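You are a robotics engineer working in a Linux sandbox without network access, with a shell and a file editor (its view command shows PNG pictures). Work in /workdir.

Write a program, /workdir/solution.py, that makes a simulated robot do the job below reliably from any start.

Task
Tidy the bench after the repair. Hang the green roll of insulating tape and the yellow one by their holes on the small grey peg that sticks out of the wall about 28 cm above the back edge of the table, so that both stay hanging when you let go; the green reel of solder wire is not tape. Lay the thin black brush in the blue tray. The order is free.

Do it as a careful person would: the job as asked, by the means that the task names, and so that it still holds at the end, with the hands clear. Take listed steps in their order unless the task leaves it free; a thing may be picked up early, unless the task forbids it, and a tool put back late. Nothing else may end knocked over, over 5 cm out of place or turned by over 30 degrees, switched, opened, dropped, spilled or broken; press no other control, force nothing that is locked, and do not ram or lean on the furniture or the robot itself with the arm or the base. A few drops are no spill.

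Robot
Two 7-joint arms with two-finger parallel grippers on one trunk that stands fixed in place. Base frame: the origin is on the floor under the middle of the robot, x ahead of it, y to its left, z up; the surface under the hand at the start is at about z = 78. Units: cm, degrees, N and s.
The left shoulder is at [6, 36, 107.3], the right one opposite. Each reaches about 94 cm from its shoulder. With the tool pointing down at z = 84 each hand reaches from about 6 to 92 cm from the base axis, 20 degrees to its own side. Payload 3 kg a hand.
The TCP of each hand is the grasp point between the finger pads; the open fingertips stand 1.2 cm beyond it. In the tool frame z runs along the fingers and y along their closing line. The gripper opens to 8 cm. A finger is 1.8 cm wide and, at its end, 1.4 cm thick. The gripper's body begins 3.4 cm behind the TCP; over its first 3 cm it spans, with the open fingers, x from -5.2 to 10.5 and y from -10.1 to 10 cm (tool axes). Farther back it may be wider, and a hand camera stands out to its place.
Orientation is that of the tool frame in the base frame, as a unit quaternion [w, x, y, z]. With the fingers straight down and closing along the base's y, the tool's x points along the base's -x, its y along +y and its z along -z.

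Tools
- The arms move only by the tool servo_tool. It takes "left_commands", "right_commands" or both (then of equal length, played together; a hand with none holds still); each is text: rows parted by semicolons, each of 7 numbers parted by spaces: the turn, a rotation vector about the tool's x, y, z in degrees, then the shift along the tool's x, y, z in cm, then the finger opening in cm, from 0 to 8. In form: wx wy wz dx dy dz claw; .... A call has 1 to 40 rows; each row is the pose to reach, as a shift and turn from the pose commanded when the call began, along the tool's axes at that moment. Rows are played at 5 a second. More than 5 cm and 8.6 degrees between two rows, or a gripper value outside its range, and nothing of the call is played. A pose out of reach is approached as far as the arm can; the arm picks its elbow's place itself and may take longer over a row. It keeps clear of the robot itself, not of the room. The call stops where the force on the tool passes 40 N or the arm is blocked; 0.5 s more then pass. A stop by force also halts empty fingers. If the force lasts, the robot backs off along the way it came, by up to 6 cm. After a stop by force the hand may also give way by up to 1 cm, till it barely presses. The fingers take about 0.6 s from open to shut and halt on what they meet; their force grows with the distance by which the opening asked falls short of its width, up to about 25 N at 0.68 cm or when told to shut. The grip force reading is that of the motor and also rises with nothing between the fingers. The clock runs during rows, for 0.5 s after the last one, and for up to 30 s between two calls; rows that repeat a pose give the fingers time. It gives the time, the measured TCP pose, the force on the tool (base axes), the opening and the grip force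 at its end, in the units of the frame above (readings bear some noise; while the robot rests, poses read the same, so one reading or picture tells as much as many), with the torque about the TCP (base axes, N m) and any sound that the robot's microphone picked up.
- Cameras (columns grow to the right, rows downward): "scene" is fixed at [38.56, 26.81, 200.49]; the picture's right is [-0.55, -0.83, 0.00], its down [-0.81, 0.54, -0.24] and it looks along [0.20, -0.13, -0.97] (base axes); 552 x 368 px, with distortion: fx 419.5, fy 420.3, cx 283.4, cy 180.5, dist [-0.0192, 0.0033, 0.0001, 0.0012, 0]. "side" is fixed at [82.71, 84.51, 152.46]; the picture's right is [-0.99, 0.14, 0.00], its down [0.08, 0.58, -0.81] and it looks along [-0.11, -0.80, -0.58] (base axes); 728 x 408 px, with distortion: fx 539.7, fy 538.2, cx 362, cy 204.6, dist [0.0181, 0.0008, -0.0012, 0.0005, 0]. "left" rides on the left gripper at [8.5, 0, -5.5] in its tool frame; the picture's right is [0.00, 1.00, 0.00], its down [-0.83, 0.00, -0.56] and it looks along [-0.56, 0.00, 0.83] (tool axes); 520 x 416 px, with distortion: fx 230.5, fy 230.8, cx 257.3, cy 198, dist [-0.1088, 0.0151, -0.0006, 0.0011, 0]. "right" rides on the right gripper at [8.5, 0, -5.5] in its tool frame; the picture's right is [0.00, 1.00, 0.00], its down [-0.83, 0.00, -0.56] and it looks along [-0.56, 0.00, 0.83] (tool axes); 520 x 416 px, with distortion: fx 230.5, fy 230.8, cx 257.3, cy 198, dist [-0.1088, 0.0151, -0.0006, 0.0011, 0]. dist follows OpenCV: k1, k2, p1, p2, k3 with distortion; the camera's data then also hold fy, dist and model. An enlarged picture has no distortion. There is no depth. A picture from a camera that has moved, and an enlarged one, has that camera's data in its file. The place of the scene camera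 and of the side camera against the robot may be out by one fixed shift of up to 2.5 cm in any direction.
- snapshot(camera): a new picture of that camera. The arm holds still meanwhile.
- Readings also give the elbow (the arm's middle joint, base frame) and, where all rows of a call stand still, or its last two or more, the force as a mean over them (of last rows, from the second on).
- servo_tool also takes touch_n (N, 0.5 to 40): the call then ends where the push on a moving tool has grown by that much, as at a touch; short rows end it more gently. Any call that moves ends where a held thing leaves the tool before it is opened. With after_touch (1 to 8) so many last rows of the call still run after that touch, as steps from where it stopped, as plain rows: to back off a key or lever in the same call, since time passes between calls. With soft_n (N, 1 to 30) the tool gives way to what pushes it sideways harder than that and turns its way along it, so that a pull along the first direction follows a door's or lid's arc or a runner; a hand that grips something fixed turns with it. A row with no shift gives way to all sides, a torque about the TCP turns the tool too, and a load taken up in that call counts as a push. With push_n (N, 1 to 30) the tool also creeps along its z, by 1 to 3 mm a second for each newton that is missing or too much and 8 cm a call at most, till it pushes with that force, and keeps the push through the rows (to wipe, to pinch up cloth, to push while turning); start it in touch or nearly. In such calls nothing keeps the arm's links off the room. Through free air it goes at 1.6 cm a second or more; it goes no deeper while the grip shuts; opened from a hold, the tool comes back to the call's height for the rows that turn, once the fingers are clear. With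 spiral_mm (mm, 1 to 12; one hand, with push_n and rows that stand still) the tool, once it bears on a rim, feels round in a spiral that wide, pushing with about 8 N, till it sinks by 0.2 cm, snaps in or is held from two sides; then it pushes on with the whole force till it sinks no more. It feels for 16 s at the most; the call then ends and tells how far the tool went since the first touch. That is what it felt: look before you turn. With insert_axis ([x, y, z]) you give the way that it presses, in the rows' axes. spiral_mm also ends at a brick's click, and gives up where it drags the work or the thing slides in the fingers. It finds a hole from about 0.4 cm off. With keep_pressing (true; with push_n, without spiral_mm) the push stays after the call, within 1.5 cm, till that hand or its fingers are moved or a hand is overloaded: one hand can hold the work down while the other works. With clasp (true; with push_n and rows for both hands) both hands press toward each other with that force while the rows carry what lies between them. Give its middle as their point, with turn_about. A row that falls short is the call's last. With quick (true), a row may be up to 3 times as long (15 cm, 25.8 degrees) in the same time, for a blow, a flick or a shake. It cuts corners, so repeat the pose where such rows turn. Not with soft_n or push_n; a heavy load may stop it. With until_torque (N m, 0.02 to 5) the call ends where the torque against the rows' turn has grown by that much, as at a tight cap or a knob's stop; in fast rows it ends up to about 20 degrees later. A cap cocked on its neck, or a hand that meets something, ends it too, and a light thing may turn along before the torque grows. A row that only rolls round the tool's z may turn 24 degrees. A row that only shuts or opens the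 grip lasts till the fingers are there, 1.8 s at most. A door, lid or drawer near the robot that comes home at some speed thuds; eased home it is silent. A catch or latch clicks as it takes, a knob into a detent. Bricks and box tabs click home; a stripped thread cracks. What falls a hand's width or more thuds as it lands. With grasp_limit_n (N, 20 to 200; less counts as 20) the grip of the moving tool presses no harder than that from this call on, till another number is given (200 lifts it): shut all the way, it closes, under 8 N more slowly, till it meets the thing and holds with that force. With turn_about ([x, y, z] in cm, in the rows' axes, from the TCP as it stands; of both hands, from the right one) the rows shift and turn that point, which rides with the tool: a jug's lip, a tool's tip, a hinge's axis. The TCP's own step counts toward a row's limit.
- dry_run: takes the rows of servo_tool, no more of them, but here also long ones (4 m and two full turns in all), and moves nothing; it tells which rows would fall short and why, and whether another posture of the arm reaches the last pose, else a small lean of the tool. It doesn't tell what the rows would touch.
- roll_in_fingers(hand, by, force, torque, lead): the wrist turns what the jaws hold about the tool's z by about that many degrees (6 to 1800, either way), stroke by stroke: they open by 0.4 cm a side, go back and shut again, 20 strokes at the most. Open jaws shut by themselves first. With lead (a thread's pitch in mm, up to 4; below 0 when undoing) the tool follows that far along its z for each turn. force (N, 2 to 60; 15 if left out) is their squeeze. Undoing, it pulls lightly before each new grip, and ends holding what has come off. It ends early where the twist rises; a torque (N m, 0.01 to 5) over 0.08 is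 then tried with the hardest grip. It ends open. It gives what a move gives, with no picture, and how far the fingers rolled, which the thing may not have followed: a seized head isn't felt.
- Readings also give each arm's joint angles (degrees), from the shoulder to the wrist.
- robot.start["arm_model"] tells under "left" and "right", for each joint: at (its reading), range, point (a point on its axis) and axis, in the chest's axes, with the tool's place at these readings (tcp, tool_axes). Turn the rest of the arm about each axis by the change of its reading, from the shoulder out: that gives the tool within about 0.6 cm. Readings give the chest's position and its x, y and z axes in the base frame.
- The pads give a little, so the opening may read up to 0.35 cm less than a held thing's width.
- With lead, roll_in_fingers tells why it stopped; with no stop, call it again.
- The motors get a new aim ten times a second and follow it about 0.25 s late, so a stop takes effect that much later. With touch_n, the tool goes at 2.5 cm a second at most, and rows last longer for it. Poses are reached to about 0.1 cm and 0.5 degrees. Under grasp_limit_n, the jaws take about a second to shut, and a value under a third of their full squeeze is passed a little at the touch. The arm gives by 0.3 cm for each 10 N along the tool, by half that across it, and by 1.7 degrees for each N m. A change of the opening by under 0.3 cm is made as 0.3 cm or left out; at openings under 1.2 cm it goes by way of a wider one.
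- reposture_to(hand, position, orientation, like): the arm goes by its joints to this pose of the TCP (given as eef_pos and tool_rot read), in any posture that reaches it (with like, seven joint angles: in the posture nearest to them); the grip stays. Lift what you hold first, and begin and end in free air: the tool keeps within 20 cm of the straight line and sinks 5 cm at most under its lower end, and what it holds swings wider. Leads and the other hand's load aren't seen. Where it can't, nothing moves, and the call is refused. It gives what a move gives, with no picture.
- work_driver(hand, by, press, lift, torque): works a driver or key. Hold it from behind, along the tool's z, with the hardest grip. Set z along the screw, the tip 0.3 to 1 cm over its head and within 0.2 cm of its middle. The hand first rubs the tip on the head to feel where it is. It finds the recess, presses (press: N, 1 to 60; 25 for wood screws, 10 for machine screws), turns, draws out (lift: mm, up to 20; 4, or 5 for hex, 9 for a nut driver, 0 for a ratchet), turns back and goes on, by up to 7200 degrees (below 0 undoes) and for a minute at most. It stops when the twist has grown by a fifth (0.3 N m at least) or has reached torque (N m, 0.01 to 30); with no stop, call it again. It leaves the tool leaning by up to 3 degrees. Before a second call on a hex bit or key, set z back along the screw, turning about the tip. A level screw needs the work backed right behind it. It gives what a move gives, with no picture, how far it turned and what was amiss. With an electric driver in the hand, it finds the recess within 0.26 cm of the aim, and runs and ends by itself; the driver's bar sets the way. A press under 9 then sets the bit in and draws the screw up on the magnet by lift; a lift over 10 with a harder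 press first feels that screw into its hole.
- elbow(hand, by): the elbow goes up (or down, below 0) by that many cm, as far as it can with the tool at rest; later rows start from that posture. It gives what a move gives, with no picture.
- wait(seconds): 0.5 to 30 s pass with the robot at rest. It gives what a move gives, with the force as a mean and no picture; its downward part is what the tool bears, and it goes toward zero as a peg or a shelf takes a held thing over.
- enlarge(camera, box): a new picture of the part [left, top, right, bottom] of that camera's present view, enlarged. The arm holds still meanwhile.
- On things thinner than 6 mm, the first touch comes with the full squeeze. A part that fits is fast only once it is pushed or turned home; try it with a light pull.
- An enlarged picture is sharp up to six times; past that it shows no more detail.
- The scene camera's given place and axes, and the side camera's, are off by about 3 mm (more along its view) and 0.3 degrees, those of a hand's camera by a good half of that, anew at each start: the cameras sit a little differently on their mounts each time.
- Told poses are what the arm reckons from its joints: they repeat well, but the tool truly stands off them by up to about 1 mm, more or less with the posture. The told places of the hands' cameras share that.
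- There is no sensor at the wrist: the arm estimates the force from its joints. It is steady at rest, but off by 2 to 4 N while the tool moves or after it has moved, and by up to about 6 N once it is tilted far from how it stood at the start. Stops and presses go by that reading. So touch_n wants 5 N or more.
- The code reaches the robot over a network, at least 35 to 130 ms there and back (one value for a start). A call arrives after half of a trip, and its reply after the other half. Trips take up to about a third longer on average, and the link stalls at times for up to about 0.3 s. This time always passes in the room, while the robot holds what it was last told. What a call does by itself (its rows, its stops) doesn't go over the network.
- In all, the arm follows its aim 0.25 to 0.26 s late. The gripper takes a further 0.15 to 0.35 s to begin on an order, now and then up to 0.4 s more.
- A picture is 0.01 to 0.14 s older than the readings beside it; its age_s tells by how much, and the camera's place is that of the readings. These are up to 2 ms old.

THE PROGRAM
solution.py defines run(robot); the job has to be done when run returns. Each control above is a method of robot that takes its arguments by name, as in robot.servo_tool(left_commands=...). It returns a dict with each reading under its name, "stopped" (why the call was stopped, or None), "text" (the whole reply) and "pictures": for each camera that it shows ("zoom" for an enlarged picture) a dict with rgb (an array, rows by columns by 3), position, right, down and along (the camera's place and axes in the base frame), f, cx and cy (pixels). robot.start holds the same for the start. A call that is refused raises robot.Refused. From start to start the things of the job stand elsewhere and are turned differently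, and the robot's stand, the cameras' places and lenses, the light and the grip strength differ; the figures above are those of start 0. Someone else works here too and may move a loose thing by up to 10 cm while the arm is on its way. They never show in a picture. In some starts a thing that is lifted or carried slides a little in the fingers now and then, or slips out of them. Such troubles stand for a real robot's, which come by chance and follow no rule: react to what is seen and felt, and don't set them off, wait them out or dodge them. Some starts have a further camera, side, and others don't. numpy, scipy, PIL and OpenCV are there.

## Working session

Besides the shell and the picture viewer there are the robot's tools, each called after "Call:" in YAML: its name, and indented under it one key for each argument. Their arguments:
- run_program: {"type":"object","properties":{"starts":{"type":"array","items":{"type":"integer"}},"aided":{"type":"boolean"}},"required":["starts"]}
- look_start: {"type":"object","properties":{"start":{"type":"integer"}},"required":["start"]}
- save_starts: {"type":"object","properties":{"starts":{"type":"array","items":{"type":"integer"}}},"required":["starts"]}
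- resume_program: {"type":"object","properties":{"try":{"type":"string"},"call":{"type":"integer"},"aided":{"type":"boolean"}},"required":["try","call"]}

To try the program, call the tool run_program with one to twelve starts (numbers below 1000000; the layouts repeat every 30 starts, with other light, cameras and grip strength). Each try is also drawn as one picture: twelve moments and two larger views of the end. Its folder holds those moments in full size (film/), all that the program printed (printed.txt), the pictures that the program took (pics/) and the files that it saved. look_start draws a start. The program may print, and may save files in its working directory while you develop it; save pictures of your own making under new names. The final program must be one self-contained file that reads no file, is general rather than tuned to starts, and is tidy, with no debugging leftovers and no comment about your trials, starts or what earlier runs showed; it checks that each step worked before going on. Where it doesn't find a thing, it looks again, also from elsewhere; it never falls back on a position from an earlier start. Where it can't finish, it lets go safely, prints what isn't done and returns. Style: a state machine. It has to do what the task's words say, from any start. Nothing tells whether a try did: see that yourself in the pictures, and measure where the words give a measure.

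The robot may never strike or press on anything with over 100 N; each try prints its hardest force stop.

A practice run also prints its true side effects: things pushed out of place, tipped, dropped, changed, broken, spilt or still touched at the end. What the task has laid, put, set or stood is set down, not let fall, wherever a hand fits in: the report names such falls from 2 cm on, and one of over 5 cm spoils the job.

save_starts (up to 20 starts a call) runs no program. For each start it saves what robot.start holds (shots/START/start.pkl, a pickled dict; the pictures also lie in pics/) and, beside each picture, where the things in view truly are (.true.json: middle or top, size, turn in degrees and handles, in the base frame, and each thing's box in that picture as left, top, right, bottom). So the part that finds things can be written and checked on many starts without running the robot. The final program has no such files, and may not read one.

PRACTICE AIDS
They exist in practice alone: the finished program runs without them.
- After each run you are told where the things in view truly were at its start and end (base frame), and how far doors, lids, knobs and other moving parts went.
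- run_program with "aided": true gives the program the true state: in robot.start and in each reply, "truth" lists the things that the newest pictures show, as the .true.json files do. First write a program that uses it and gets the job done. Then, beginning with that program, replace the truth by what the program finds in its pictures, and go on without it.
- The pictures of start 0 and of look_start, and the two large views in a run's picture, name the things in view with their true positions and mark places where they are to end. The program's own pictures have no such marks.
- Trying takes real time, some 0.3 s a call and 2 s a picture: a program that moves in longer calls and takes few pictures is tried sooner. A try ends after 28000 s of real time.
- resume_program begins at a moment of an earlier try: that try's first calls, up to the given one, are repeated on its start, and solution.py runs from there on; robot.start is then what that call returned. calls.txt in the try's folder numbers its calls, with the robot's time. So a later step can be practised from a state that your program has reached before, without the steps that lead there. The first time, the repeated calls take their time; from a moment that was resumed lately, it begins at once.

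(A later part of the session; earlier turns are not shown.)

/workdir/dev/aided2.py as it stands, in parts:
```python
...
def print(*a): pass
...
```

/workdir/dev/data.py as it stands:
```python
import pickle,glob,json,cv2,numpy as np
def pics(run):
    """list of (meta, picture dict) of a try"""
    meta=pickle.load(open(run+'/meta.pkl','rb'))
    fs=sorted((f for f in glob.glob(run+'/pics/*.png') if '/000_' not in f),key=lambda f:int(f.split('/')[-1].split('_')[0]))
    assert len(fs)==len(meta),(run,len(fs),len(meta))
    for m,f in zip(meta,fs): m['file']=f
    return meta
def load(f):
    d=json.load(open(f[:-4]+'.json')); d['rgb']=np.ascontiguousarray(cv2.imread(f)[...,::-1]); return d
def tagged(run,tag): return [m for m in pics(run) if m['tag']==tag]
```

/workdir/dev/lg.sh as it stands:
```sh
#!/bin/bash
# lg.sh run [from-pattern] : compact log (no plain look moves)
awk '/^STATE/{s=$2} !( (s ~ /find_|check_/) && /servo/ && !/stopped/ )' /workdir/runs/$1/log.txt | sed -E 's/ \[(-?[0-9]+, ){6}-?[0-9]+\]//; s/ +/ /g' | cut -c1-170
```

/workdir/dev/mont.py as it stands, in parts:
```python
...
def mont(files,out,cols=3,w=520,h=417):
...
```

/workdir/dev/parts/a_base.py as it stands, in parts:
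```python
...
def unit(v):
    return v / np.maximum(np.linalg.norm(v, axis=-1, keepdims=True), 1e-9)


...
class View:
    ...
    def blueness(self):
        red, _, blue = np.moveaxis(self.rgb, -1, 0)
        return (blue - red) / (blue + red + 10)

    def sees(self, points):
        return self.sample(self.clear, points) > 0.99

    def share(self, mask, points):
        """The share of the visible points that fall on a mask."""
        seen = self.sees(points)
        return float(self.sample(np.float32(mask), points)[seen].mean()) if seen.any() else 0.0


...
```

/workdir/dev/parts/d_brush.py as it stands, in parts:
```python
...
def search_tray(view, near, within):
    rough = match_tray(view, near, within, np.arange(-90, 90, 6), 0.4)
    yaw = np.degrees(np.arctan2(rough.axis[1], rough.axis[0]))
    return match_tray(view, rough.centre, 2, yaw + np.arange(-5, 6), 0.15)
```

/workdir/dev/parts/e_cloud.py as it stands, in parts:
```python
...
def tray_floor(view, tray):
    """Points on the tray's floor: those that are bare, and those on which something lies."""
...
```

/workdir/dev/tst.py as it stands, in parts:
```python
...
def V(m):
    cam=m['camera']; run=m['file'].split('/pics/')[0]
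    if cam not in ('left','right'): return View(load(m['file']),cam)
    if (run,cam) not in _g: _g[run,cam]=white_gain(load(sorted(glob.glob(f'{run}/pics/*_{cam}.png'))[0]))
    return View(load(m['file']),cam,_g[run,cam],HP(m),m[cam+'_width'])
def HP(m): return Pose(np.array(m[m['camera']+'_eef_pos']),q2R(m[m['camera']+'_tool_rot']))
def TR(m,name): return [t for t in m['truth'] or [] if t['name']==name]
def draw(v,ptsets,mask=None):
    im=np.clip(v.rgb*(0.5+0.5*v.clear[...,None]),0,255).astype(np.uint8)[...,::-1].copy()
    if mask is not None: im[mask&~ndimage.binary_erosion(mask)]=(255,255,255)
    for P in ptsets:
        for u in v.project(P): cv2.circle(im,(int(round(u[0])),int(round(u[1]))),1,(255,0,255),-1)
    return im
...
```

Call:
run_program:
  starts: [3,6,13,19,9,10,11,14]
  aided: true

```text
start 3: the program ran to its end; ended at 171 s after 142 calls; force stops 0; side effects: none; picture: runs/011_start3/film.png
truly, at the start (base frame, cm): insulating tape middle [74.5, 21.5, 78.9], turned -90.0 degrees; tape peg top [101.0, 30.0, 106.5], turned -90.0 degrees; insulating tape middle [66.5, 21.0, 78.9], turned -90.0 degrees; anti-static brush middle [29.7, -8.5, 78.7], turned 19.0 degrees; parts tray top [32.0, -32.0, 78.3], turned 0.0 degrees; heating plate middle [56.0, 38.5, 81.5], turned -90.0 degrees; heating plate dial middle [48.6, 32.3, 81.1], turned to 0.0 degrees (shut 0.0, open 270.0); cell tester slider middle [52.3, 24.4, 80.7], slid to -0.0 (shut 0.0, open 0.4); yellow and red screwdriver middle [58.8, -4.3, 80.8], turned -75.0 degrees; remote number three key middle [56.0, -7.6, 79.7], slid to -0.0 (shut 0.0, open 0.1); remote channel down key middle [58.5, -7.2, 79.7], slid to -0.0 (shut 0.0, open 0.1); remote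 number six key middle [54.9, -7.7, 79.7], slid to -0.0 (shut 0.0, open 0.1); remote number nine key middle [53.8, -7.8, 79.7], slid to -0.0 (shut 0.0, open 0.1); remote exit key middle [61.5, -7.2, 79.7], slid to -0.0 (shut 0.0, open 0.1); remote last key middle [52.7, -8.0, 79.7], slid to -0.0 (shut 0.0, open 0.1); remote number two key middle [55.9, -6.0, 79.7], slid to -0.0 (shut 0.0, open 0.1)
truly, at the end (base frame, cm): insulating tape middle [102.5, 30.0, 104.7], turned 81.0 degrees; tape peg top [101.0, 30.0, 106.5], turned -90.0 degrees; insulating tape middle [100.1, 30.0, 104.9], turned 68.0 degrees; anti-static brush middle [37.2, -31.9, 79.1], turned 90.0 degrees; parts tray top [32.0, -32.0, 78.3], turned 0.0 degrees; heating plate middle [56.0, 38.5, 81.5], turned -90.0 degrees; heating plate dial middle [48.6, 32.3, 81.1], turned to 0.0 degrees (shut 0.0, open 270.0); charger start key middle [47.3, -41.3, 79.7], slid to -0.0 (shut 0.0, open 0.2); battery charger middle [53.5, -38.5, 79.9], turned -90.0 degrees; soldering iron middle [62.4, -53.5, 82.1], turned 90.0 degrees; soldering iron lead middle [58.8, -47.6, 78.8]; ultrasonic bath lid middle [57.6, 70.0, 90.1], turned to -0.0 degrees (shut 0.0, open 105.0); cell tester slider middle [52.3, 24.4, 80.7], slid to -0.0 (shut 0.0, open 0.4); spare phone battery middle [50.0, -29.4, 78.2], turned -88.0 degrees; green circuit board middle [49.5, 55.5, 78.1], turned -10.0 degrees; spare phone battery middle [32.0, -37.0, 78.6], turned 2.0 degrees
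truly, parts that move: heating plate dial turns from 0 (shut) to 270 (open) degrees: 0 at the start, 0 to 0 on the way, 0 at the end; cell tester slider slides from 0 (shut) to 4 (open) mm: -0 at the start, -0 to -0 on the way, -0 at the end; remote number three key slides from 0 (shut) to 1 (open) mm: -0 at the start, -0 to -0 on the way, -0 at the end; remote channel down key slides from 0 (shut) to 1 (open) mm: -0 at the start, -0 to -0 on the way, -0 at the end; remote number six key slides from 0 (shut) to 1 (open) mm: -0 at the start, -0 to -0 on the way, -0 at the end; remote number nine key slides from 0 (shut) to 1 (open) mm: -0 at the start, -0 to -0 on the way, -0 at the end; remote exit key slides from 0 (shut) to 1 (open) mm: -0 at the start, -0 to -0 on the way, -0 at the end; remote last key slides from 0 (shut) to 1 (open) mm: -0 at the start, -0 to -0 on the way, -0 at the end

start 6: the program ran to its end; ended at 205 s after 162 calls; force stops 0; side effects: none; picture: runs/011_start6/film.png
truly, at the start (base frame, cm): insulating tape middle [74.5, 21.5, 78.9], turned -90.0 degrees; tape peg top [101.0, 30.0, 106.5], turned -90.0 degrees; insulating tape middle [66.5, 21.0, 78.9], turned -90.0 degrees; anti-static brush middle [35.7, 12.8, 78.7], turned 115.0 degrees; parts tray top [32.0, -32.0, 78.3], turned 0.0 degrees; heating plate dial middle [48.6, 32.3, 81.1], turned to 0.0 degrees (shut 0.0, open 270.0); heating plate middle [56.0, 38.5, 81.5], turned -90.0 degrees; cell tester slider middle [52.3, 24.3, 80.7], slid to -0.0 (shut 0.0, open 0.4); remote list key middle [52.3, -4.8, 79.7], slid to -0.0 (shut 0.0, open 0.1); remote number zero key middle [52.5, -6.4, 79.7], slid to -0.0 (shut 0.0, open 0.1); remote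 number seven key middle [53.4, -4.7, 79.7], slid to -0.0 (shut 0.0, open 0.1); remote number eight key middle [53.6, -6.2, 79.7], slid to -0.0 (shut 0.0, open 0.1); remote last key middle [52.7, -8.0, 79.7], slid to -0.0 (shut 0.0, open 0.1); remote number nine key middle [53.8, -7.8, 79.7], slid to -0.0 (shut 0.0, open 0.1); yellow and red screwdriver middle [58.8, -4.3, 80.8], turned -75.0 degrees; cell tester middle [50.5, 21.5, 79.4], turned -90.0 degrees
truly, at the end (base frame, cm): insulating tape middle [102.1, 30.0, 104.8], turned 75.0 degrees; tape peg top [101.0, 30.0, 106.5], turned -90.0 degrees; insulating tape middle [99.9, 30.0, 104.9], turned 85.0 degrees; anti-static brush middle [37.0, -31.6, 79.1], turned 90.0 degrees; parts tray top [32.0, -32.0, 78.3], turned 0.0 degrees; heating plate middle [56.0, 38.5, 81.5], turned -90.0 degrees; heating plate dial middle [48.6, 32.3, 81.1], turned to 0.0 degrees (shut 0.0, open 270.0); charger start key middle [47.3, -41.3, 79.7], slid to -0.0 (shut 0.0, open 0.2); battery charger middle [53.5, -38.5, 79.9], turned -90.0 degrees; soldering iron middle [62.4, -53.5, 82.1], turned 90.0 degrees; soldering iron lead middle [58.8, -47.6, 78.8]; cell tester slider middle [52.3, 24.3, 80.7], slid to -0.0 (shut 0.0, open 0.4); ultrasonic bath lid middle [57.6, 70.0, 90.1], turned to -0.0 degrees (shut 0.0, open 105.0); spare phone battery middle [50.0, -29.4, 78.2], turned -88.0 degrees; green circuit board middle [49.5, 55.5, 78.1], turned -10.0 degrees; polishing sponge middle [33.0, 50.0, 78.9]
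truly, parts that move: heating plate dial turns from 0 (shut) to 270 (open) degrees: 0 at the start, 0 to 0 on the way, 0 at the end; cell tester slider slides from 0 (shut) to 4 (open) mm: -0 at the start, -0 to -0 on the way, -0 at the end; remote list key slides from 0 (shut) to 1 (open) mm: -0 at the start, -0 to -0 on the way, -0 at the end; remote number zero key slides from 0 (shut) to 1 (open) mm: -0 at the start, -0 to -0 on the way, -0 at the end; remote number seven key slides from 0 (shut) to 1 (open) mm: -0 at the start, -0 to -0 on the way, -0 at the end; remote number eight key slides from 0 (shut) to 1 (open) mm: -0 at the start, -0 to -0 on the way, -0 at the end; remote last key slides from 0 (shut) to 1 (open) mm: -0 at the start, -0 to -0 on the way, -0 at the end; remote number nine key slides from 0 (shut) to 1 (open) mm: -0 at the start, -0 to -0 on the way, -0 at the end
Setback with the yellow roll: it is not seen to lie where it did.

start 13: the program ran to its end; ended at 179 s after 143 calls; force stops 0; side effects: none; picture: runs/011_start13/film.png
truly, at the start (base frame, cm): insulating tape middle [74.9, 18.2, 78.9], turned 10.0 degrees; tape peg top [101.0, 25.0, 106.5], turned -90.0 degrees; insulating tape middle [66.5, 16.0, 78.9], turned -90.0 degrees; anti-static brush middle [28.1, -6.2, 78.7], turned -68.0 degrees; parts tray top [32.0, -37.0, 78.3], turned 0.0 degrees; heating plate dial middle [48.6, 27.3, 81.1], turned to 0.0 degrees (shut 0.0, open 270.0); cell tester slider middle [52.3, 19.3, 80.7], slid to -0.0 (shut 0.0, open 0.4); heating plate middle [56.0, 33.5, 81.5], turned -90.0 degrees; yellow and red screwdriver middle [58.8, -9.3, 80.8], turned -75.0 degrees; cell tester middle [50.5,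 16.5, 79.4], turned -90.0 degrees
truly, at the end (base frame, cm): insulating tape middle [102.3, 25.0, 104.7], turned 92.0 degrees; tape peg top [101.0, 25.0, 106.5], turned -90.0 degrees; insulating tape middle [100.2, 25.0, 104.9], turned 78.0 degrees; anti-static brush middle [36.6, -35.7, 79.1], turned -90.0 degrees; parts tray top [32.0, -37.0, 78.3], turned 0.0 degrees; ultrasonic bath lid middle [57.6, 65.0, 90.1], turned to -0.0 degrees (shut 0.0, open 105.0); heating plate middle [56.0, 33.5, 81.5], turned -90.0 degrees; charger start key middle [47.3, -46.3, 79.7], slid to -0.0 (shut 0.0, open 0.2); battery charger middle [53.5, -43.5, 79.9], turned -90.0 degrees; heating plate dial middle [48.6, 27.3, 81.1], turned to 0.0 degrees (shut 0.0, open 270.0); spare phone battery middle [50.0, -34.4, 78.2], turned -88.0 degrees; green circuit board middle [49.5, 50.5, 78.1], turned -10.0 degrees; soldering iron middle [62.4, -58.5, 82.1], turned 90.0 degrees; polishing sponge middle [33.0, 45.0, 78.9]; soldering iron lead middle [58.8, -52.6, 78.8]; spare phone battery middle [32.0, -42.0, 78.6], turned 2.0 degrees
truly, parts that move: heating plate dial turns from 0 (shut) to 270 (open) degrees: 0 at the start, 0 to 0 on the way, 0 at the end; cell tester slider slides from 0 (shut) to 4 (open) mm: -0 at the start, -0 to -0 on the way, -0 at the end; spray bottle trigger turns from 0 (shut) to 20 (open) degrees: -0 at the start, -0 to -0 on the way, -0 at the end; press crank turns from 0 (shut) to 1440 (open) degrees: 0 at the start, 0 to 0 on the way, 0 at the end; press platen slides from 0 (shut) to 24 (open) mm: 0 at the start, 0 to 0 on the way, 0 at the end; label printer key slides from 0 (shut) to 2 (open) mm: -0 at the start, -0 to -0 on the way, -0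 at the end; ultrasonic bath lid turns from 0 (shut) to 105 (open) degrees: -0 at the start, -0 to -0 on the way, -0 at the end; remote last key slides from 0 (shut) to 1 (open) mm: -0 at the start, -0 to -0 on the way, -0 at the end

start 19: the program ran to its end; ended at 234 s after 186 calls; force stops 0; side effects: none; picture: runs/011_start19/film.png
truly, at the start (base frame, cm): insulating tape middle [74.5, 16.5, 78.9], turned -90.0 degrees; tape peg top [101.0, 25.0, 106.5], turned -90.0 degrees; insulating tape middle [66.5, 16.0, 78.9], turned -90.0 degrees; anti-static brush middle [38.8, 6.6, 78.7], turned -154.0 degrees; parts tray top [32.0, -37.0, 78.3], turned 0.0 degrees; heating plate middle [56.0, 33.5, 81.5], turned -90.0 degrees; heating plate dial middle [48.6, 27.3, 81.1], turned to 0.0 degrees (shut 0.0, open 270.0); yellow and red screwdriver middle [58.8, -9.3, 80.8], turned -75.0 degrees; cell tester slider middle [52.3, 19.3, 80.7], slid to -0.0 (shut 0.0, open 0.4); remote exit key middle [61.5, -12.2, 79.7], slid to -0.0 (shut 0.0, open 0.1); remote right arrow key middle [62.8, -11.4, 79.7], slid to -0.0 (shut 0.0, open 0.1); remote channel down key middle [58.5, -12.3, 79.7], slid to -0.0 (shut 0.0, open 0.1); remote down arrow key middle [61.6, -10.5, 79.7], slid to -0.0 (shut 0.0, open 0.1); remote ok key middle [62.6, -10.4, 79.7], slid to -0.0 (shut 0.0, open 0.1); remote play key middle [64.2, -11.9, 79.7], slid to -0.0 (shut 0.0, open 0.1); remote text key middle [57.2, -12.4, 79.7], slid to -0.0 (shut 0.0, open 0.1)
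truly, at the end (base frame, cm): insulating tape middle [103.0, 24.9, 104.7], turned 61.0 degrees; tape peg top [101.0, 25.0, 106.5], turned -90.0 degrees; insulating tape middle [101.1, 25.0, 104.8], turned 81.0 degrees; anti-static brush middle [36.6, -36.8, 79.1], turned 90.0 degrees; parts tray top [32.0, -37.0, 78.3], turned 0.0 degrees; ultrasonic bath lid middle [57.6, 65.0, 90.1], turned to -0.0 degrees (shut 0.0, open 105.0); heating plate middle [56.0, 33.5, 81.5], turned -90.0 degrees; charger start key middle [47.3, -46.3, 79.7], slid to -0.0 (shut 0.0, open 0.2); battery charger middle [53.5, -43.5, 79.9], turned -90.0 degrees; heating plate dial middle [48.6, 27.3, 81.1], turned to 0.0 degrees (shut 0.0, open 270.0); spare phone battery middle [50.0, -34.4, 78.2], turned -88.0 degrees; green circuit board middle [49.5, 50.5, 78.1], turned -10.0 degrees; soldering iron middle [62.4, -58.5, 82.1], turned 90.0 degrees; polishing sponge middle [33.0, 45.0, 78.9]; soldering iron lead middle [58.8, -52.6, 78.8]; spare phone battery middle [32.0, -42.0, 78.6], turned 2.0 degrees
truly, parts that move: heating plate dial turns from 0 (shut) to 270 (open) degrees: 0 at the start, 0 to 0 on the way, 0 at the end; cell tester slider slides from 0 (shut) to 4 (open) mm: -0 at the start, -0 to -0 on the way, -0 at the end; remote exit key slides from 0 (shut) to 1 (open) mm: -0 at the start, -0 to -0 on the way, -0 at the end; remote right arrow key slides from 0 (shut) to 1 (open) mm: -0 at the start, -0 to -0 on the way, -0 at the end; remote channel down key slides from 0 (shut) to 1 (open) mm: -0 at the start, -0 to -0 on the way, -0 at the end; remote down arrow key slides from 0 (shut) to 1 (open) mm: -0 at the start, -0 to -0 on the way, -0 at the end; remote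 ok key slides from 0 (shut) to 1 (open) mm: -0 at the start, -0 to -0 on the way, -0 at the end; remote play key slides from 0 (shut) to 1 (open) mm: -0 at the start, -0 to -0 on the way, -0 at the end
Setback with the brush: the tray is no longer where it was seen.

start 9: the program ran to its end; ended at 187 s after 162 calls; force stops 0; side effects: none; picture: runs/011_start9/film.png
truly, at the start (base frame, cm): insulating tape middle [74.5, 21.5, 78.9], turned -90.0 degrees; tape peg top [101.0, 30.0, 106.5], turned -90.0 degrees; insulating tape middle [66.5, 21.0, 78.9], turned -90.0 degrees; anti-static brush middle [32.8, 7.1, 78.7], turned -23.0 degrees; parts tray top [32.0, -32.0, 78.3], turned 0.0 degrees; heating plate middle [56.0, 38.5, 81.5], turned -90.0 degrees; yellow and red screwdriver middle [58.8, -4.3, 80.8], turned -75.0 degrees; heating plate dial middle [48.6, 32.3, 81.1], turned to 0.0 degrees (shut 0.0, open 270.0); cell tester slider middle [52.3, 24.4, 80.7], slid to -0.0 (shut 0.0, open 0.4); remote channel down key middle [58.5, -7.2, 79.7], slid to -0.0 (shut 0.0, open 0.1); remote text key middle [57.3, -7.4, 79.7], slid to -0.0 (shut 0.0, open 0.1); remote number three key middle [56.0, -7.6, 79.7], slid to -0.0 (shut 0.0, open 0.1); remote number six key middle [54.9, -7.7, 79.7], slid to -0.0 (shut 0.0, open 0.1); remote exit key middle [61.5, -7.2, 79.7], slid to -0.0 (shut 0.0, open 0.1); remote mute key middle [57.1, -5.8, 79.7], slid to -0.0 (shut 0.0, open 0.1); remote number two key middle [55.9, -6.0, 79.7], slid to -0.0 (shut 0.0, open 0.1)
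truly, at the end (base frame, cm): insulating tape middle [102.2, 30.0, 104.7], turned 88.0 degrees; tape peg top [101.0, 30.0, 106.5], turned -90.0 degrees; insulating tape middle [100.0, 30.0, 104.9], turned 10.0 degrees; anti-static brush middle [37.1, -30.7, 79.1], turned -90.0 degrees; parts tray top [32.0, -32.0, 78.3], turned 0.0 degrees; heating plate middle [56.0, 38.5, 81.5], turned -90.0 degrees; heating plate dial middle [48.6, 32.3, 81.1], turned to 0.0 degrees (shut 0.0, open 270.0); charger start key middle [47.3, -41.3, 79.7], slid to -0.0 (shut 0.0, open 0.2); battery charger middle [53.5, -38.5, 79.9], turned -90.0 degrees; soldering iron middle [62.4, -53.5, 82.1], turned 90.0 degrees; soldering iron lead middle [58.8, -47.6, 78.8]; ultrasonic bath lid middle [57.6, 70.0, 90.1], turned to -0.0 degrees (shut 0.0, open 105.0); cell tester slider middle [52.3, 24.4, 80.7], slid to -0.0 (shut 0.0, open 0.4); spare phone battery middle [50.0, -29.4, 78.2], turned -88.0 degrees; green circuit board middle [49.5, 55.5, 78.1], turned -10.0 degrees; spare phone battery middle [32.0, -37.0, 78.6], turned 2.0 degrees
truly, parts that move: heating plate dial turns from 0 (shut) to 270 (open) degrees: 0 at the start, 0 to 0 on the way, 0 at the end; cell tester slider slides from 0 (shut) to 4 (open) mm: -0 at the start, -0 to -0 on the way, -0 at the end; remote channel down key slides from 0 (shut) to 1 (open) mm: -0 at the start, -0 to -0 on the way, -0 at the end; remote text key slides from 0 (shut) to 1 (open) mm: -0 at the start, -0 to -0 on the way, -0 at the end; remote number three key slides from 0 (shut) to 1 (open) mm: -0 at the start, -0 to -0 on the way, -0 at the end; remote number six key slides from 0 (shut) to 1 (open) mm: -0 at the start, -0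 to -0 on the way, -0 at the end; remote exit key slides from 0 (shut) to 1 (open) mm: -0 at the start, -0 to -0 on the way, -0 at the end; remote mute key slides from 0 (shut) to 1 (open) mm: -0 at the start, -0 to -0 on the way, -0 at the end
Setback with the green roll: it is not seen to lie where it did.

start 10: the program ran to its end; ended at 176 s after 144 calls; force stops 0; side effects: none; picture: runs/011_start10/film.png
truly, at the start (base frame, cm): insulating tape middle [74.2, 19.7, 78.9], turned 89.0 degrees; tape peg top [101.0, 25.0, 106.5], turned -90.0 degrees; insulating tape middle [66.5, 16.0, 78.9], turned -90.0 degrees; anti-static brush middle [30.3, -2.9, 78.7], turned -41.0 degrees; parts tray top [32.0, -37.0, 78.3], turned 0.0 degrees; yellow and red screwdriver middle [58.8, -9.3, 80.8], turned -75.0 degrees; remote number zero key middle [52.5, -11.4, 79.7], slid to -0.0 (shut 0.0, open 0.1); remote number eight key middle [53.6, -11.2, 79.7], slid to -0.0 (shut 0.0, open 0.1); remote list key middle [52.3, -9.8, 79.7], slid to -0.0 (shut 0.0, open 0.1); remote last key middle [52.7, -13.0, 79.7], slid to -0.0 (shut 0.0, open 0.1); remote number seven key middle [53.4, -9.7, 79.7], slid to -0.0 (shut 0.0, open 0.1); remote number nine key middle [53.8, -12.8, 79.7], slid to -0.0 (shut 0.0, open 0.1); remote number five key middle [54.7, -11.1, 79.7], slid to -0.0 (shut 0.0, open 0.1); remote number four key middle [54.6, -9.5, 79.7], slid to -0.0 (shut 0.0, open 0.1); remote number six key middle [54.9, -12.7, 79.7], slid to -0.0 (shut 0.0, open 0.1); remote number two key middle [55.9, -11.0, 79.7], slid to -0.0 (shut 0.0, open 0.1)
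truly, at the end (base frame, cm): insulating tape middle [102.1, 24.9, 104.7], turned -97.0 degrees; tape peg top [101.0, 25.0, 106.5], turned -90.0 degrees; insulating tape middle [99.9, 24.9, 104.9], turned 59.0 degrees; anti-static brush middle [36.7, -35.7, 79.1], turned -90.0 degrees; parts tray top [32.0, -37.0, 78.3], turned 0.0 degrees; ultrasonic bath lid middle [57.6, 65.0, 90.1], turned to -0.0 degrees (shut 0.0, open 105.0); heating plate middle [56.0, 33.5, 81.5], turned -90.0 degrees; charger start key middle [47.3, -46.3, 79.7], slid to -0.0 (shut 0.0, open 0.2); battery charger middle [53.5, -43.5, 79.9], turned -90.0 degrees; heating plate dial middle [48.6, 27.3, 81.1], turned to 0.0 degrees (shut 0.0, open 270.0); spare phone battery middle [50.0, -34.4, 78.2], turned -88.0 degrees; green circuit board middle [49.5, 50.5, 78.1], turned -10.0 degrees; soldering iron middle [62.4, -58.5, 82.1], turned 90.0 degrees; polishing sponge middle [33.0, 45.0, 78.9]; soldering iron lead middle [58.8, -52.6, 78.8]; spare phone battery middle [32.0, -42.0, 78.6], turned 2.0 degrees
truly, parts that move: remote number zero key slides from 0 (shut) to 1 (open) mm: -0 at the start, -0 to -0 on the way, -0 at the end; remote number eight key slides from 0 (shut) to 1 (open) mm: -0 at the start, -0 to -0 on the way, -0 at the end; remote list key slides from 0 (shut) to 1 (open) mm: -0 at the start, -0 to -0 on the way, -0 at the end; remote last key slides from 0 (shut) to 1 (open) mm: -0 at the start, -0 to -0 on the way, -0 at the end; remote number seven key slides from 0 (shut) to 1 (open) mm: -0 at the start, -0 to -0 on the way, -0 at the end; remote number nine key slides from 0 (shut) to 1 (open) mm: -0 at the start, -0 to -0 on the way, -0 at the end; remote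 number five key slides from 0 (shut) to 1 (open) mm: -0 at the start, -0 to -0 on the way, -0 at the end; remote number four key slides from 0 (shut) to 1 (open) mm: -0 at the start, -0 to -0 on the way, -0 at the end

start 11: the program ran to its end; ended at 167 s after 143 calls; force stops 0; side effects: none; picture: runs/011_start11/film.png
truly, at the start (base frame, cm): insulating tape middle [74.3, 18.3, 78.9], turned -173.0 degrees; tape peg top [101.0, 25.0, 106.5], turned -90.0 degrees; insulating tape middle [66.5, 16.0, 78.9], turned -90.0 degrees; anti-static brush middle [36.2, -1.9, 78.7], turned 107.0 degrees; parts tray top [32.0, -37.0, 78.3], turned 0.0 degrees; heating plate dial middle [48.6, 27.3, 81.1], turned to 0.0 degrees (shut 0.0, open 270.0); heating plate middle [56.0, 33.5, 81.5], turned -90.0 degrees; cell tester slider middle [52.3, 19.3, 80.7], slid to -0.0 (shut 0.0, open 0.4); cell tester middle [50.5, 16.5, 79.4], turned -90.0 degrees; triple-a cell middle [57.8, 16.5, 78.9], turned -90.0 degrees; triple-a cell middle [59.5, 16.5, 78.9], turned -90.0 degrees; triple-a cell middle [61.2, 16.5, 78.9], turned -90.0 degrees; cell dish middle [59.5, 16.5, 78.7], turned -90.0 degrees; yellow and red screwdriver middle [58.8, -9.3, 80.8], turned -75.0 degrees; remote play key middle [64.2, -11.9, 79.7], slid to -0.0 (shut 0.0, open 0.1); remote right arrow key middle [62.8, -11.4, 79.7], slid to -0.0 (shut 0.0, open 0.1)
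truly, at the end (base frame, cm): insulating tape middle [102.3, 25.0, 104.7], turned -90.0 degrees; tape peg top [101.0, 25.0, 106.5], turned -90.0 degrees; insulating tape middle [100.0, 25.0, 104.9], turned 1.0 degrees; anti-static brush middle [36.7, -36.8, 79.1], turned 90.0 degrees; parts tray top [32.0, -37.0, 78.3], turned 0.0 degrees; ultrasonic bath lid middle [57.6, 65.0, 90.1], turned to -0.0 degrees (shut 0.0, open 105.0); heating plate middle [56.0, 33.5, 81.5], turned -90.0 degrees; charger start key middle [47.3, -46.3, 79.7], slid to -0.0 (shut 0.0, open 0.2); battery charger middle [53.5, -43.5, 79.9], turned -90.0 degrees; heating plate dial middle [48.6, 27.3, 81.1], turned to 0.0 degrees (shut 0.0, open 270.0); spare phone battery middle [50.0, -34.4, 78.2], turned -88.0 degrees; green circuit board middle [49.5, 50.5, 78.1], turned -10.0 degrees; soldering iron middle [62.4, -58.5, 82.1], turned 90.0 degrees; soldering iron lead middle [58.8, -52.6, 78.8]; spare phone battery middle [32.0, -42.0, 78.6], turned 2.0 degrees; parts tray middle [32.0, -37.0, 80.0], turned 0.0 degrees
truly, parts that move: heating plate dial turns from 0 (shut) to 270 (open) degrees: 0 at the start, 0 to 0 on the way, 0 at the end; cell tester slider slides from 0 (shut) to 4 (open) mm: -0 at the start, -0 to -0 on the way, -0 at the end; remote play key slides from 0 (shut) to 1 (open) mm: -0 at the start, -0 to -0 on the way, -0 at the end; remote right arrow key slides from 0 (shut) to 1 (open) mm: -0 at the start, -0 to -0 on the way, -0 at the end; charger start key slides from 0 (shut) to 2 (open) mm: -0 at the start, -0 to -0 on the way, -0 at the end; spray bottle trigger turns from 0 (shut) to 20 (open) degrees: -0 at the start, -0 to -0 on the way, -0 at the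 end; press crank turns from 0 (shut) to 1440 (open) degrees: 0 at the start, 0 to 0 on the way, 0 at the end; press platen slides from 0 (shut) to 24 (open) mm: 0 at the start, 0 to 0 on the way, 0 at the end

start 14: the program ran to its end; ended at 171 s after 142 calls; force stops 0; side effects: none; picture: runs/011_start14/film.png
truly, at the start (base frame, cm): insulating tape middle [74.8, 25.2, 78.9], turned 14.0 degrees; tape peg top [101.0, 35.0, 106.5], turned -90.0 degrees; insulating tape middle [66.5, 26.0, 78.9], turned -90.0 degrees; anti-static brush middle [34.7, 13.8, 78.7], turned 85.0 degrees; parts tray top [32.0, -27.0, 78.3], turned 0.0 degrees; yellow and red screwdriver middle [58.8, 0.7, 80.8], turned -75.0 degrees; remote number three key middle [56.0, -2.6, 79.7], slid to -0.0 (shut 0.0, open 0.1); remote number six key middle [54.9, -2.7, 79.7], slid to -0.0 (shut 0.0, open 0.1); remote number two key middle [55.9, -1.0, 79.7], slid to -0.0 (shut 0.0, open 0.1); remote number five key middle [54.7, -1.1, 79.7], slid to -0.0 (shut 0.0, open 0.1); remote number nine key middle [53.8, -2.8, 79.7], slid to -0.0 (shut 0.0, open 0.1); remote text key middle [57.3, -2.4, 79.7], slid to -0.0 (shut 0.0, open 0.1); remote number eight key middle [53.6, -1.2, 79.7], slid to -0.0 (shut 0.0, open 0.1); remote mute key middle [57.1, -0.8, 79.7], slid to -0.0 (shut 0.0, open 0.1); remote last key middle [52.7, -3.0, 79.7], slid to -0.0 (shut 0.0, open 0.1); remote number one key middle [55.7, 0.6, 79.7], slid to -0.0 (shut 0.0, open 0.1)
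truly, at the end (base frame, cm): insulating tape middle [102.3, 35.0, 104.7], turned 93.0 degrees; tape peg top [101.0, 35.0, 106.5], turned -90.0 degrees; insulating tape middle [100.1, 35.0, 104.9], turned 12.0 degrees; anti-static brush middle [36.2, -26.3, 79.1], turned 90.0 degrees; parts tray top [32.0, -27.0, 78.3], turned 0.0 degrees; heating plate dial middle [48.6, 37.3, 81.1], turned to 0.0 degrees (shut 0.0, open 270.0); heating plate middle [56.0, 43.5, 81.5], turned -90.0 degrees; soldering iron middle [62.4, -48.5, 82.1], turned 90.0 degrees; charger start key middle [47.3, -36.3, 79.7], slid to -0.0 (shut 0.0, open 0.2); cell tester slider middle [52.3, 29.4, 80.7], slid to -0.0 (shut 0.0, open 0.4); battery charger middle [53.5, -33.5, 79.9], turned -90.0 degrees; soldering iron lead middle [58.8, -42.6, 78.8]; cell tester middle [50.5, 26.5, 79.4], turned -90.0 degrees; soldering iron stand middle [60.9, -48.5, 80.8], turned 90.0 degrees; triple-a cell middle [57.8, 26.5, 78.9], turned -90.0 degrees; spare phone battery middle [50.0, -24.4, 78.2], turned -88.0 degrees
truly, parts that move: remote number three key slides from 0 (shut) to 1 (open) mm: -0 at the start, -0 to -0 on the way, -0 at the end; remote number six key slides from 0 (shut) to 1 (open) mm: -0 at the start, -0 to -0 on the way, -0 at the end; remote number two key slides from 0 (shut) to 1 (open) mm: -0 at the start, -0 to -0 on the way, -0 at the end; remote number five key slides from 0 (shut) to 1 (open) mm: -0 at the start, -0 to -0 on the way, -0 at the end; remote number nine key slides from 0 (shut) to 1 (open) mm: -0 at the start, -0 to -0 on the way, -0 at the end; remote text key slides from 0 (shut) to 1 (open) mm: -0 at the start, -0 to -0 on the way, -0 at the end; remote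 number eight key slides from 0 (shut) to 1 (open) mm: -0 at the start, -0 to -0 on the way, -0 at the end; remote mute key slides from 0 (shut) to 1 (open) mm: -0 at the start, -0 to -0 on the way, -0 at the end
```

```bash
cd /workdir; for s in 6 9; do echo == $s; bash dev/lg.sh 011_start$s | grep -B9 -A8 SETBACK | cut -c1-150; done; echo == 19; bash dev/lg.sh 011_start19 | sed -n '/STATE find_tray/,$p' | cut -c1-150
```

```text
== 6
 found [66.62 20.87 78.9 ] [-0. -0. 1.] 0.93
STATE grip_roll the yellow roll
 plan [66.62 20.87 79.4 ] yaw -15 z [ 0. 0. -1.] 8.0 cost 0.13
 #70 servo l 84.7 [66.61, 20.88, 94.35] w 7.98 F [0.0, -1.0, 0.6] 
 #71 servo l 85.8 [66.7, 20.88, 88.42] w 7.98 F [-0.9, -0.8, 1.3] 
 see [66.69 20.85 79. ] [-0. -0. 1.] 0.95 tool [-0.02 -0.05 9.42]
 #73 servo l 90.2 [66.63, 20.9, 79.38] w 7.98 F [0.7, 0.1, 1.7] 
 truth insu[73.4, 18.7, 78.9]/-90/0
 see [69.47 19.65 78.98] [-0. 0. 1.] 0.0 tool [-3.07 -0.47 0.38]
!! SETBACK GRIP_ROLL it is not seen to lie where it did
STATE recover the yellow roll
 #75 servo l 92.0 [66.72, 20.89, 88.3] w 7.98 F [0.4, -0.5, 0.5] 
 #76 servo l 93.5 [66.5, 20.81, 94.37] w 7.98 F [-0.5, 0.7, 0.2] 
STATE next_task the yellow roll
STATE find_roll the yellow roll
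 found [73.45 18.58 78.9 ] [-0. -0. 1.] 1.0
STATE grip_roll the yellow roll
 plan [73.45 18.58 79.4 ] yaw -45 z [ 0. 0. -1.] 8.0 cost 0.42
== 9
 found [74.34 21.43 78.9 ] [-0. 0. 1.] 0.99
STATE grip_roll the green roll
 plan [74.34 21.43 79.4 ] yaw -15 z [ 0. -0. -1.] 8.0 cost 0.17
 #30 servo l 29.1 [74.34, 21.29, 94.47] w 8.0 F [-1.0, -1.3, -0.1] 
 #31 servo l 30.2 [74.41, 21.47, 88.37] w 8.0 F [-0.8, -1.5, -0.8] 
 see [74.31 21.5 79.05] [-0. 0. 1.] 1.0 tool [0.15 0.02 9.32]
 #33 servo l 34.4 [74.26, 21.53, 81.05] w 8.0 F [-1.2, -2.6, 0.5] stopped in row 8 (left hand): the force on the tool changed by as much as was asked;
 truth insu[73.6, 18.5, 78.9]/-90/0
 see [75.41 18.06 78.84] [-0. 0. 1.] 0.06 tool [-2.01 -3.04 2.23]
!! SETBACK GRIP_ROLL it is not seen to lie where it did
STATE recover the green roll
 #35 servo l 35.9 [74.37, 21.42, 88.35] w 8.0 F [-0.3, -1.5, -1.3] 
 #36 servo l 37.2 [74.41, 21.31, 94.49] w 8.0 F [-0.2, -3.0, -0.7] 
STATE next_task the green roll
STATE find_roll the green roll
 found [73.45 18.5 78.9 ] [-0. -0. 1.] 0.99
STATE grip_roll the green roll
 plan [73.45 18.5 79.4 ] yaw -60 z [ 0. 0. -1.] 8.0 cost 0.91
== 19
STATE find_tray the brush
 truth part[32.0, -37.0, 80.0]/0/0
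 tray [ 32. -36.9 81.5] [1. 0. 0.] 0.86
STATE find_brush the brush
 truth 
 found [38.69 6.69 78.8 ] [-0.9 -0.43 0. ] 0.92
STATE grip_brush the brush
 plan [38.24 6.47 79.4 ] yaw 26 z [-0. -0. -1.] 3.6 cost 0.47
 #124 servo r 149.9 [38.18, 6.5, 94.43] w 3.56 F [-0.1, 0.1, 0.2] 
 #125 servo r 151.1 [38.24, 6.46, 88.41] w 3.56 F [-0.7, -0.1, -0.9] 
 see [38.83 6.71 78.77] [-0.91 -0.42 -0. ] 1.0 tool [-0.61 -0.06 9.65]
 #127 servo r 155.6 [38.23, 6.42, 79.44] w 3.56 F [0.6, 0.4, -0.8] 
 see [38.83 6.7 78.91] [-0.9 -0.43 0. ] 1.0 tool [-0.66 -0. 0.53]
 #129 servo r 157.0 [38.24, 6.41, 79.45] w 0.86 F [0.6, 0.1, -0.5] 
 truth anti[38.7, 6.6, 78.7]/-154/0
STATE lay_brush the brush
 #130 servo r 158.4 [38.34, 6.45, 84.49] w 0.86 F [-0.3, 1.1, -0.1] 
 truth anti[38.8, 6.7, 83.7]/-154/0
 see [38.97 6.9 83.86] [-0.9 -0.43 -0.01] 0.86 tool [-0.76 0.14 0.63]
 plan [ 36.8 -36.1 79.65] yaw 90 z [ 0. 0. -1.] 1.9 cost 0.7
 #133 servo r 163.2 [36.75, -36.13, 84.71] w 0.86 F [-1.6, 0.0, -0.7] 
 truth anti[36.8, -35.6, 84.0]/-90/0 part[32.0, -37.0, 80.0]/0/0
 truth anti[36.7, -35.6, 84.0]/-90/0
!! SETBACK LAY_BRUSH the tray is no longer where it was seen
STATE recover the brush
 #135 servo r 164.2 [36.76, -36.11, 84.69] w 0.86 F [-1.5, -0.3, -0.7] 
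 truth anti[36.8, -35.6, 84.0]/-90/0
STATE put_down the brush
 #136 servo r 168.2 [38.05, 6.48, 94.39] w 0.86 F [-0.8, 0.2, -0.2] 
 truth anti[38.6, 6.7, 93.6]/-154/1
 #137 servo r 169.4 [38.15, 6.46, 85.4] w 0.86 F [-0.2, -0.3, -1.2] 
 truth anti[38.7, 6.7, 84.7]/-154/0
 #138 servo r 172.4 [38.25, 6.38, 79.47] w 0.86 F [0.1, 1.1, -0.8] 
 truth anti[38.8, 6.6, 78.7]/-154/0
 #139 servo r 173.6 [38.27, 6.37, 79.46] w 3.56 F [0.1, 1.1, -0.7] 
 truth anti[38.8, 6.7, 78.7]/-155/0
 #140 servo r 174.9 [38.14, 6.51, 85.38] w 3.56 F [0.1, -0.1, -1.8] 
 #141 servo r 176.5 [38.06, 6.45, 94.39] w 3.56 F [0.4, 0.6, -0.4] 
STATE next_task the brush
STATE find_tray the brush
 truth part[32.0, -37.0, 80.0]/0/0
 tray [ 32. -36.9 81.5] [1. 0. 0.] 0.87
STATE find_brush the brush
 truth 
 found [38.69 6.75 78.8 ] [-0.91 -0.42 0. ] 0.93
STATE grip_brush the brush
 plan [38.23 6.54 79.4 ] yaw 25 z [-0. -0. -1.] 3.6 cost 0.4
 #168 servo r 208.1 [38.25, 6.54, 94.38] w 3.59 F [-0.9, -0.2, 0.4] 
 #169 servo r 209.1 [38.16, 6.57, 88.37] w 3.59 F [-0.3, -0.1, -0.1] 
 see [38.87 6.8 78.79] [-0.91 -0.42 -0. ] 1.0 tool [-0.7 -0.1 9.58]
 #171 servo r 213.6 [38.4, 6.53, 79.4] w 3.59 F [-1.3, 0.2, -0.5] 
 see [38.84 6.81 78.91] [-0.91 -0.42 0. ] 1.0 tool [-0.52 0.07 0.49]
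 #173 servo r 215.0 [38.4, 6.52, 79.42] w 0.86 F [-1.2, 0.3, -0.2] 
STATE lay_brush the brush
 #174 servo r 216.4 [38.39, 6.5, 84.44] w 0.86 F [0.1, -0.4, -0.5] 
 truth anti[38.8, 6.7, 83.7]/-155/0
 truth anti[38.7, 6.7, 83.7]/-155/0
 see [38.85 6.87 83.84] [-0.91 -0.42 -0. ] 0.94 tool [-0.57 0.14 0.6 ]
 truth anti[38.7, 6.7, 83.8]/-155/0
 plan [ 36.8 -36.5 79.65] yaw -90 z [ 0. 0. -1.] 1.9 cost 1.17
 #177 servo r 221.6 [36.74, -36.52, 84.89] w 0.86 F [-0.3, 0.6, -0.5] 
 truth anti[36.7, -36.9, 84.2]/90/0 part[32.0, -37.0, 80.0]/0/0
 truth anti[36.7, -36.9, 84.1]/90/0
 #179 servo r 224.9 [36.83, -36.46, 79.86] w 0.86 F [0.3, 0.0, 0.5] stopped in row 6 (right hand): the force on the tool changed by as much as was ask
 truth anti[36.8, -36.9, 79.1]/90/0
 #180 servo r 226.0 [36.72, -36.43, 79.86] w 1.86 F [-0.6, -0.2, -0.6] 
 truth anti[36.6, -36.8, 79.1]/90/0
 #181 servo r 227.2 [36.75, -36.44, 84.82] w 1.86 F [-0.7, 1.3, -1.7] 
STATE check_brush the brush
STATE next_task the brush
STATE finish the brush
 #185 servo l 232.4 [48.0, 41.37, 117.29] w 7.94 F [1.1, -0.8, -0.7] 
 #186 servo r 234.4 [48.06, -41.3, 117.33] w 7.99 F [0.1, 0.3, -1.4] 
 truth 
RESULT [(True, 0), (True, 0), (True, 1)]
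```

```bash
cd /workdir; cat > dev/t6.py <<'E'
exec(open('/workdir/dev/tst.py').read())
DATA=[]
for run in sorted(glob.glob('/workdir/runs/008_*')+glob.glob('/workdir/runs/01[01]_*')):
    ms=pics(run); tv=None
    for i,m in enumerate(ms):
        if m['tag']=='find_tray' and ms[i+1]['tag']!='find_tray': tv=m
        if m['tag']=='lay_brush' and ms[i-1]['tag']=='lay_brush':
            v0=V(tv); t=TR(m,'parts tray') or TR(tv,'parts tray')
            near=np.array([32,HP(tv).at[1],81.5])
            tray=search_tray(v0,near,10); bare,taken=tray_floor(v0,tray)
            v=V(m); h=HP(m); DATA.append((run,v0,tray,v,h))
            out=[]
            for P in (bare,taken):
                P=P[np.abs(unit(P-v.eye)@h.axes[:,1])>0.2]
                out+= [int(v.sees(P).sum()), round(v.share(v.blueness()>0.15,P),2)]
            print(run[-11:],h.at,round(h.axes[0,1]),out)
pickle.dump([(r,) for r,*_ in DATA],open('/tmp/x.pkl','wb'))
ims=[]
for run,v0,tray,v,h in DATA:
    if run.endswith('011_start19'):
        bare,taken=tray_floor(v0,tray)
        ims+=[draw(v0,[taken[::5]]),draw(v,[taken[::3]],v.blueness()>0.15)]
mont(ims,'/workdir/view/m.png',2,520,416)
E
python3 dev/t6.py
```

```text
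/008_start1 [ 31.89 -35.09  84.87] -1 [4676, 0.96, 1607, 0.01]
008_start12 [ 32.   -35.08  86.65] 1 [4732, 0.97, 1471, 0.02]
008_start15 [ 36.63 -36.32  93.46] 1 [4019, 0.99, 957, 0.12]
/008_start2 [ 36.9  -31.13  94.37] -1 [4078, 0.96, 928, 0.03]
/008_start4 [ 36.73 -26.4   90.05] -1 [4026, 0.99, 1175, 0.07]
/008_start8 [ 36.77 -35.6   85.54] -1 [4066, 0.97, 1410, 0.11]
010_start13 [ 36.54 -36.32  85.04] -1 [4333, 0.97, 1370, 0.01]
010_start19 [ 36.85 -36.13  85.04] 1 [5068, 0.92, 787, 0.17]
/010_start3 [ 36.78 -31.04  85.05] -1 [4283, 0.95, 1384, 0.04]
010_start34 [ 36.49 -26.11  84.9 ] -1 [4284, 0.98, 1322, 0.13]
010_start44 [ 36.96 -26.12  84.66] -1 [4160, 0.96, 1516, 0.02]
/010_start5 [ 37.29 -26.12  85.38] -1 [4277, 0.93, 1409, 0.1]
/010_start6 [ 36.98 -30.39  84.62] -1 [4119, 0.93, 1393, 0.03]
/010_start7 [ 36.84 -35.85  85.  ] -1 [4401, 0.93, 1214, 0.01]
011_start10 [ 36.87 -36.24  84.95] -1 [4345, 0.98, 1384, 0.05]
011_start11 [ 36.66 -36.42  84.59] -1 [4246, 0.99, 1423, 0.07]
011_start13 [ 36.51 -36.35  84.84] -1 [4220, 0.97, 1413, 0.01]
011_start14 [ 36.05 -26.04  84.57] -1 [4480, 0.96, 1093, 0.1]
011_start19 [ 36.75 -36.13  84.71] -1 [4941, 0.84, 686, 0.12]
011_start19 [ 36.74 -36.52  84.89] 1 [5148, 0.92, 680, 0.16]
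/011_start3 [ 37.25 -31.34  84.65] -1 [4238, 0.94, 1525, 0.05]
/011_start6 [ 36.87 -30.99  84.66] -1 [4253, 0.93, 1382, 0.03]
/011_start9 [ 36.86 -31.45  84.66] 1 [4622, 0.92, 1146, 0.03]
```

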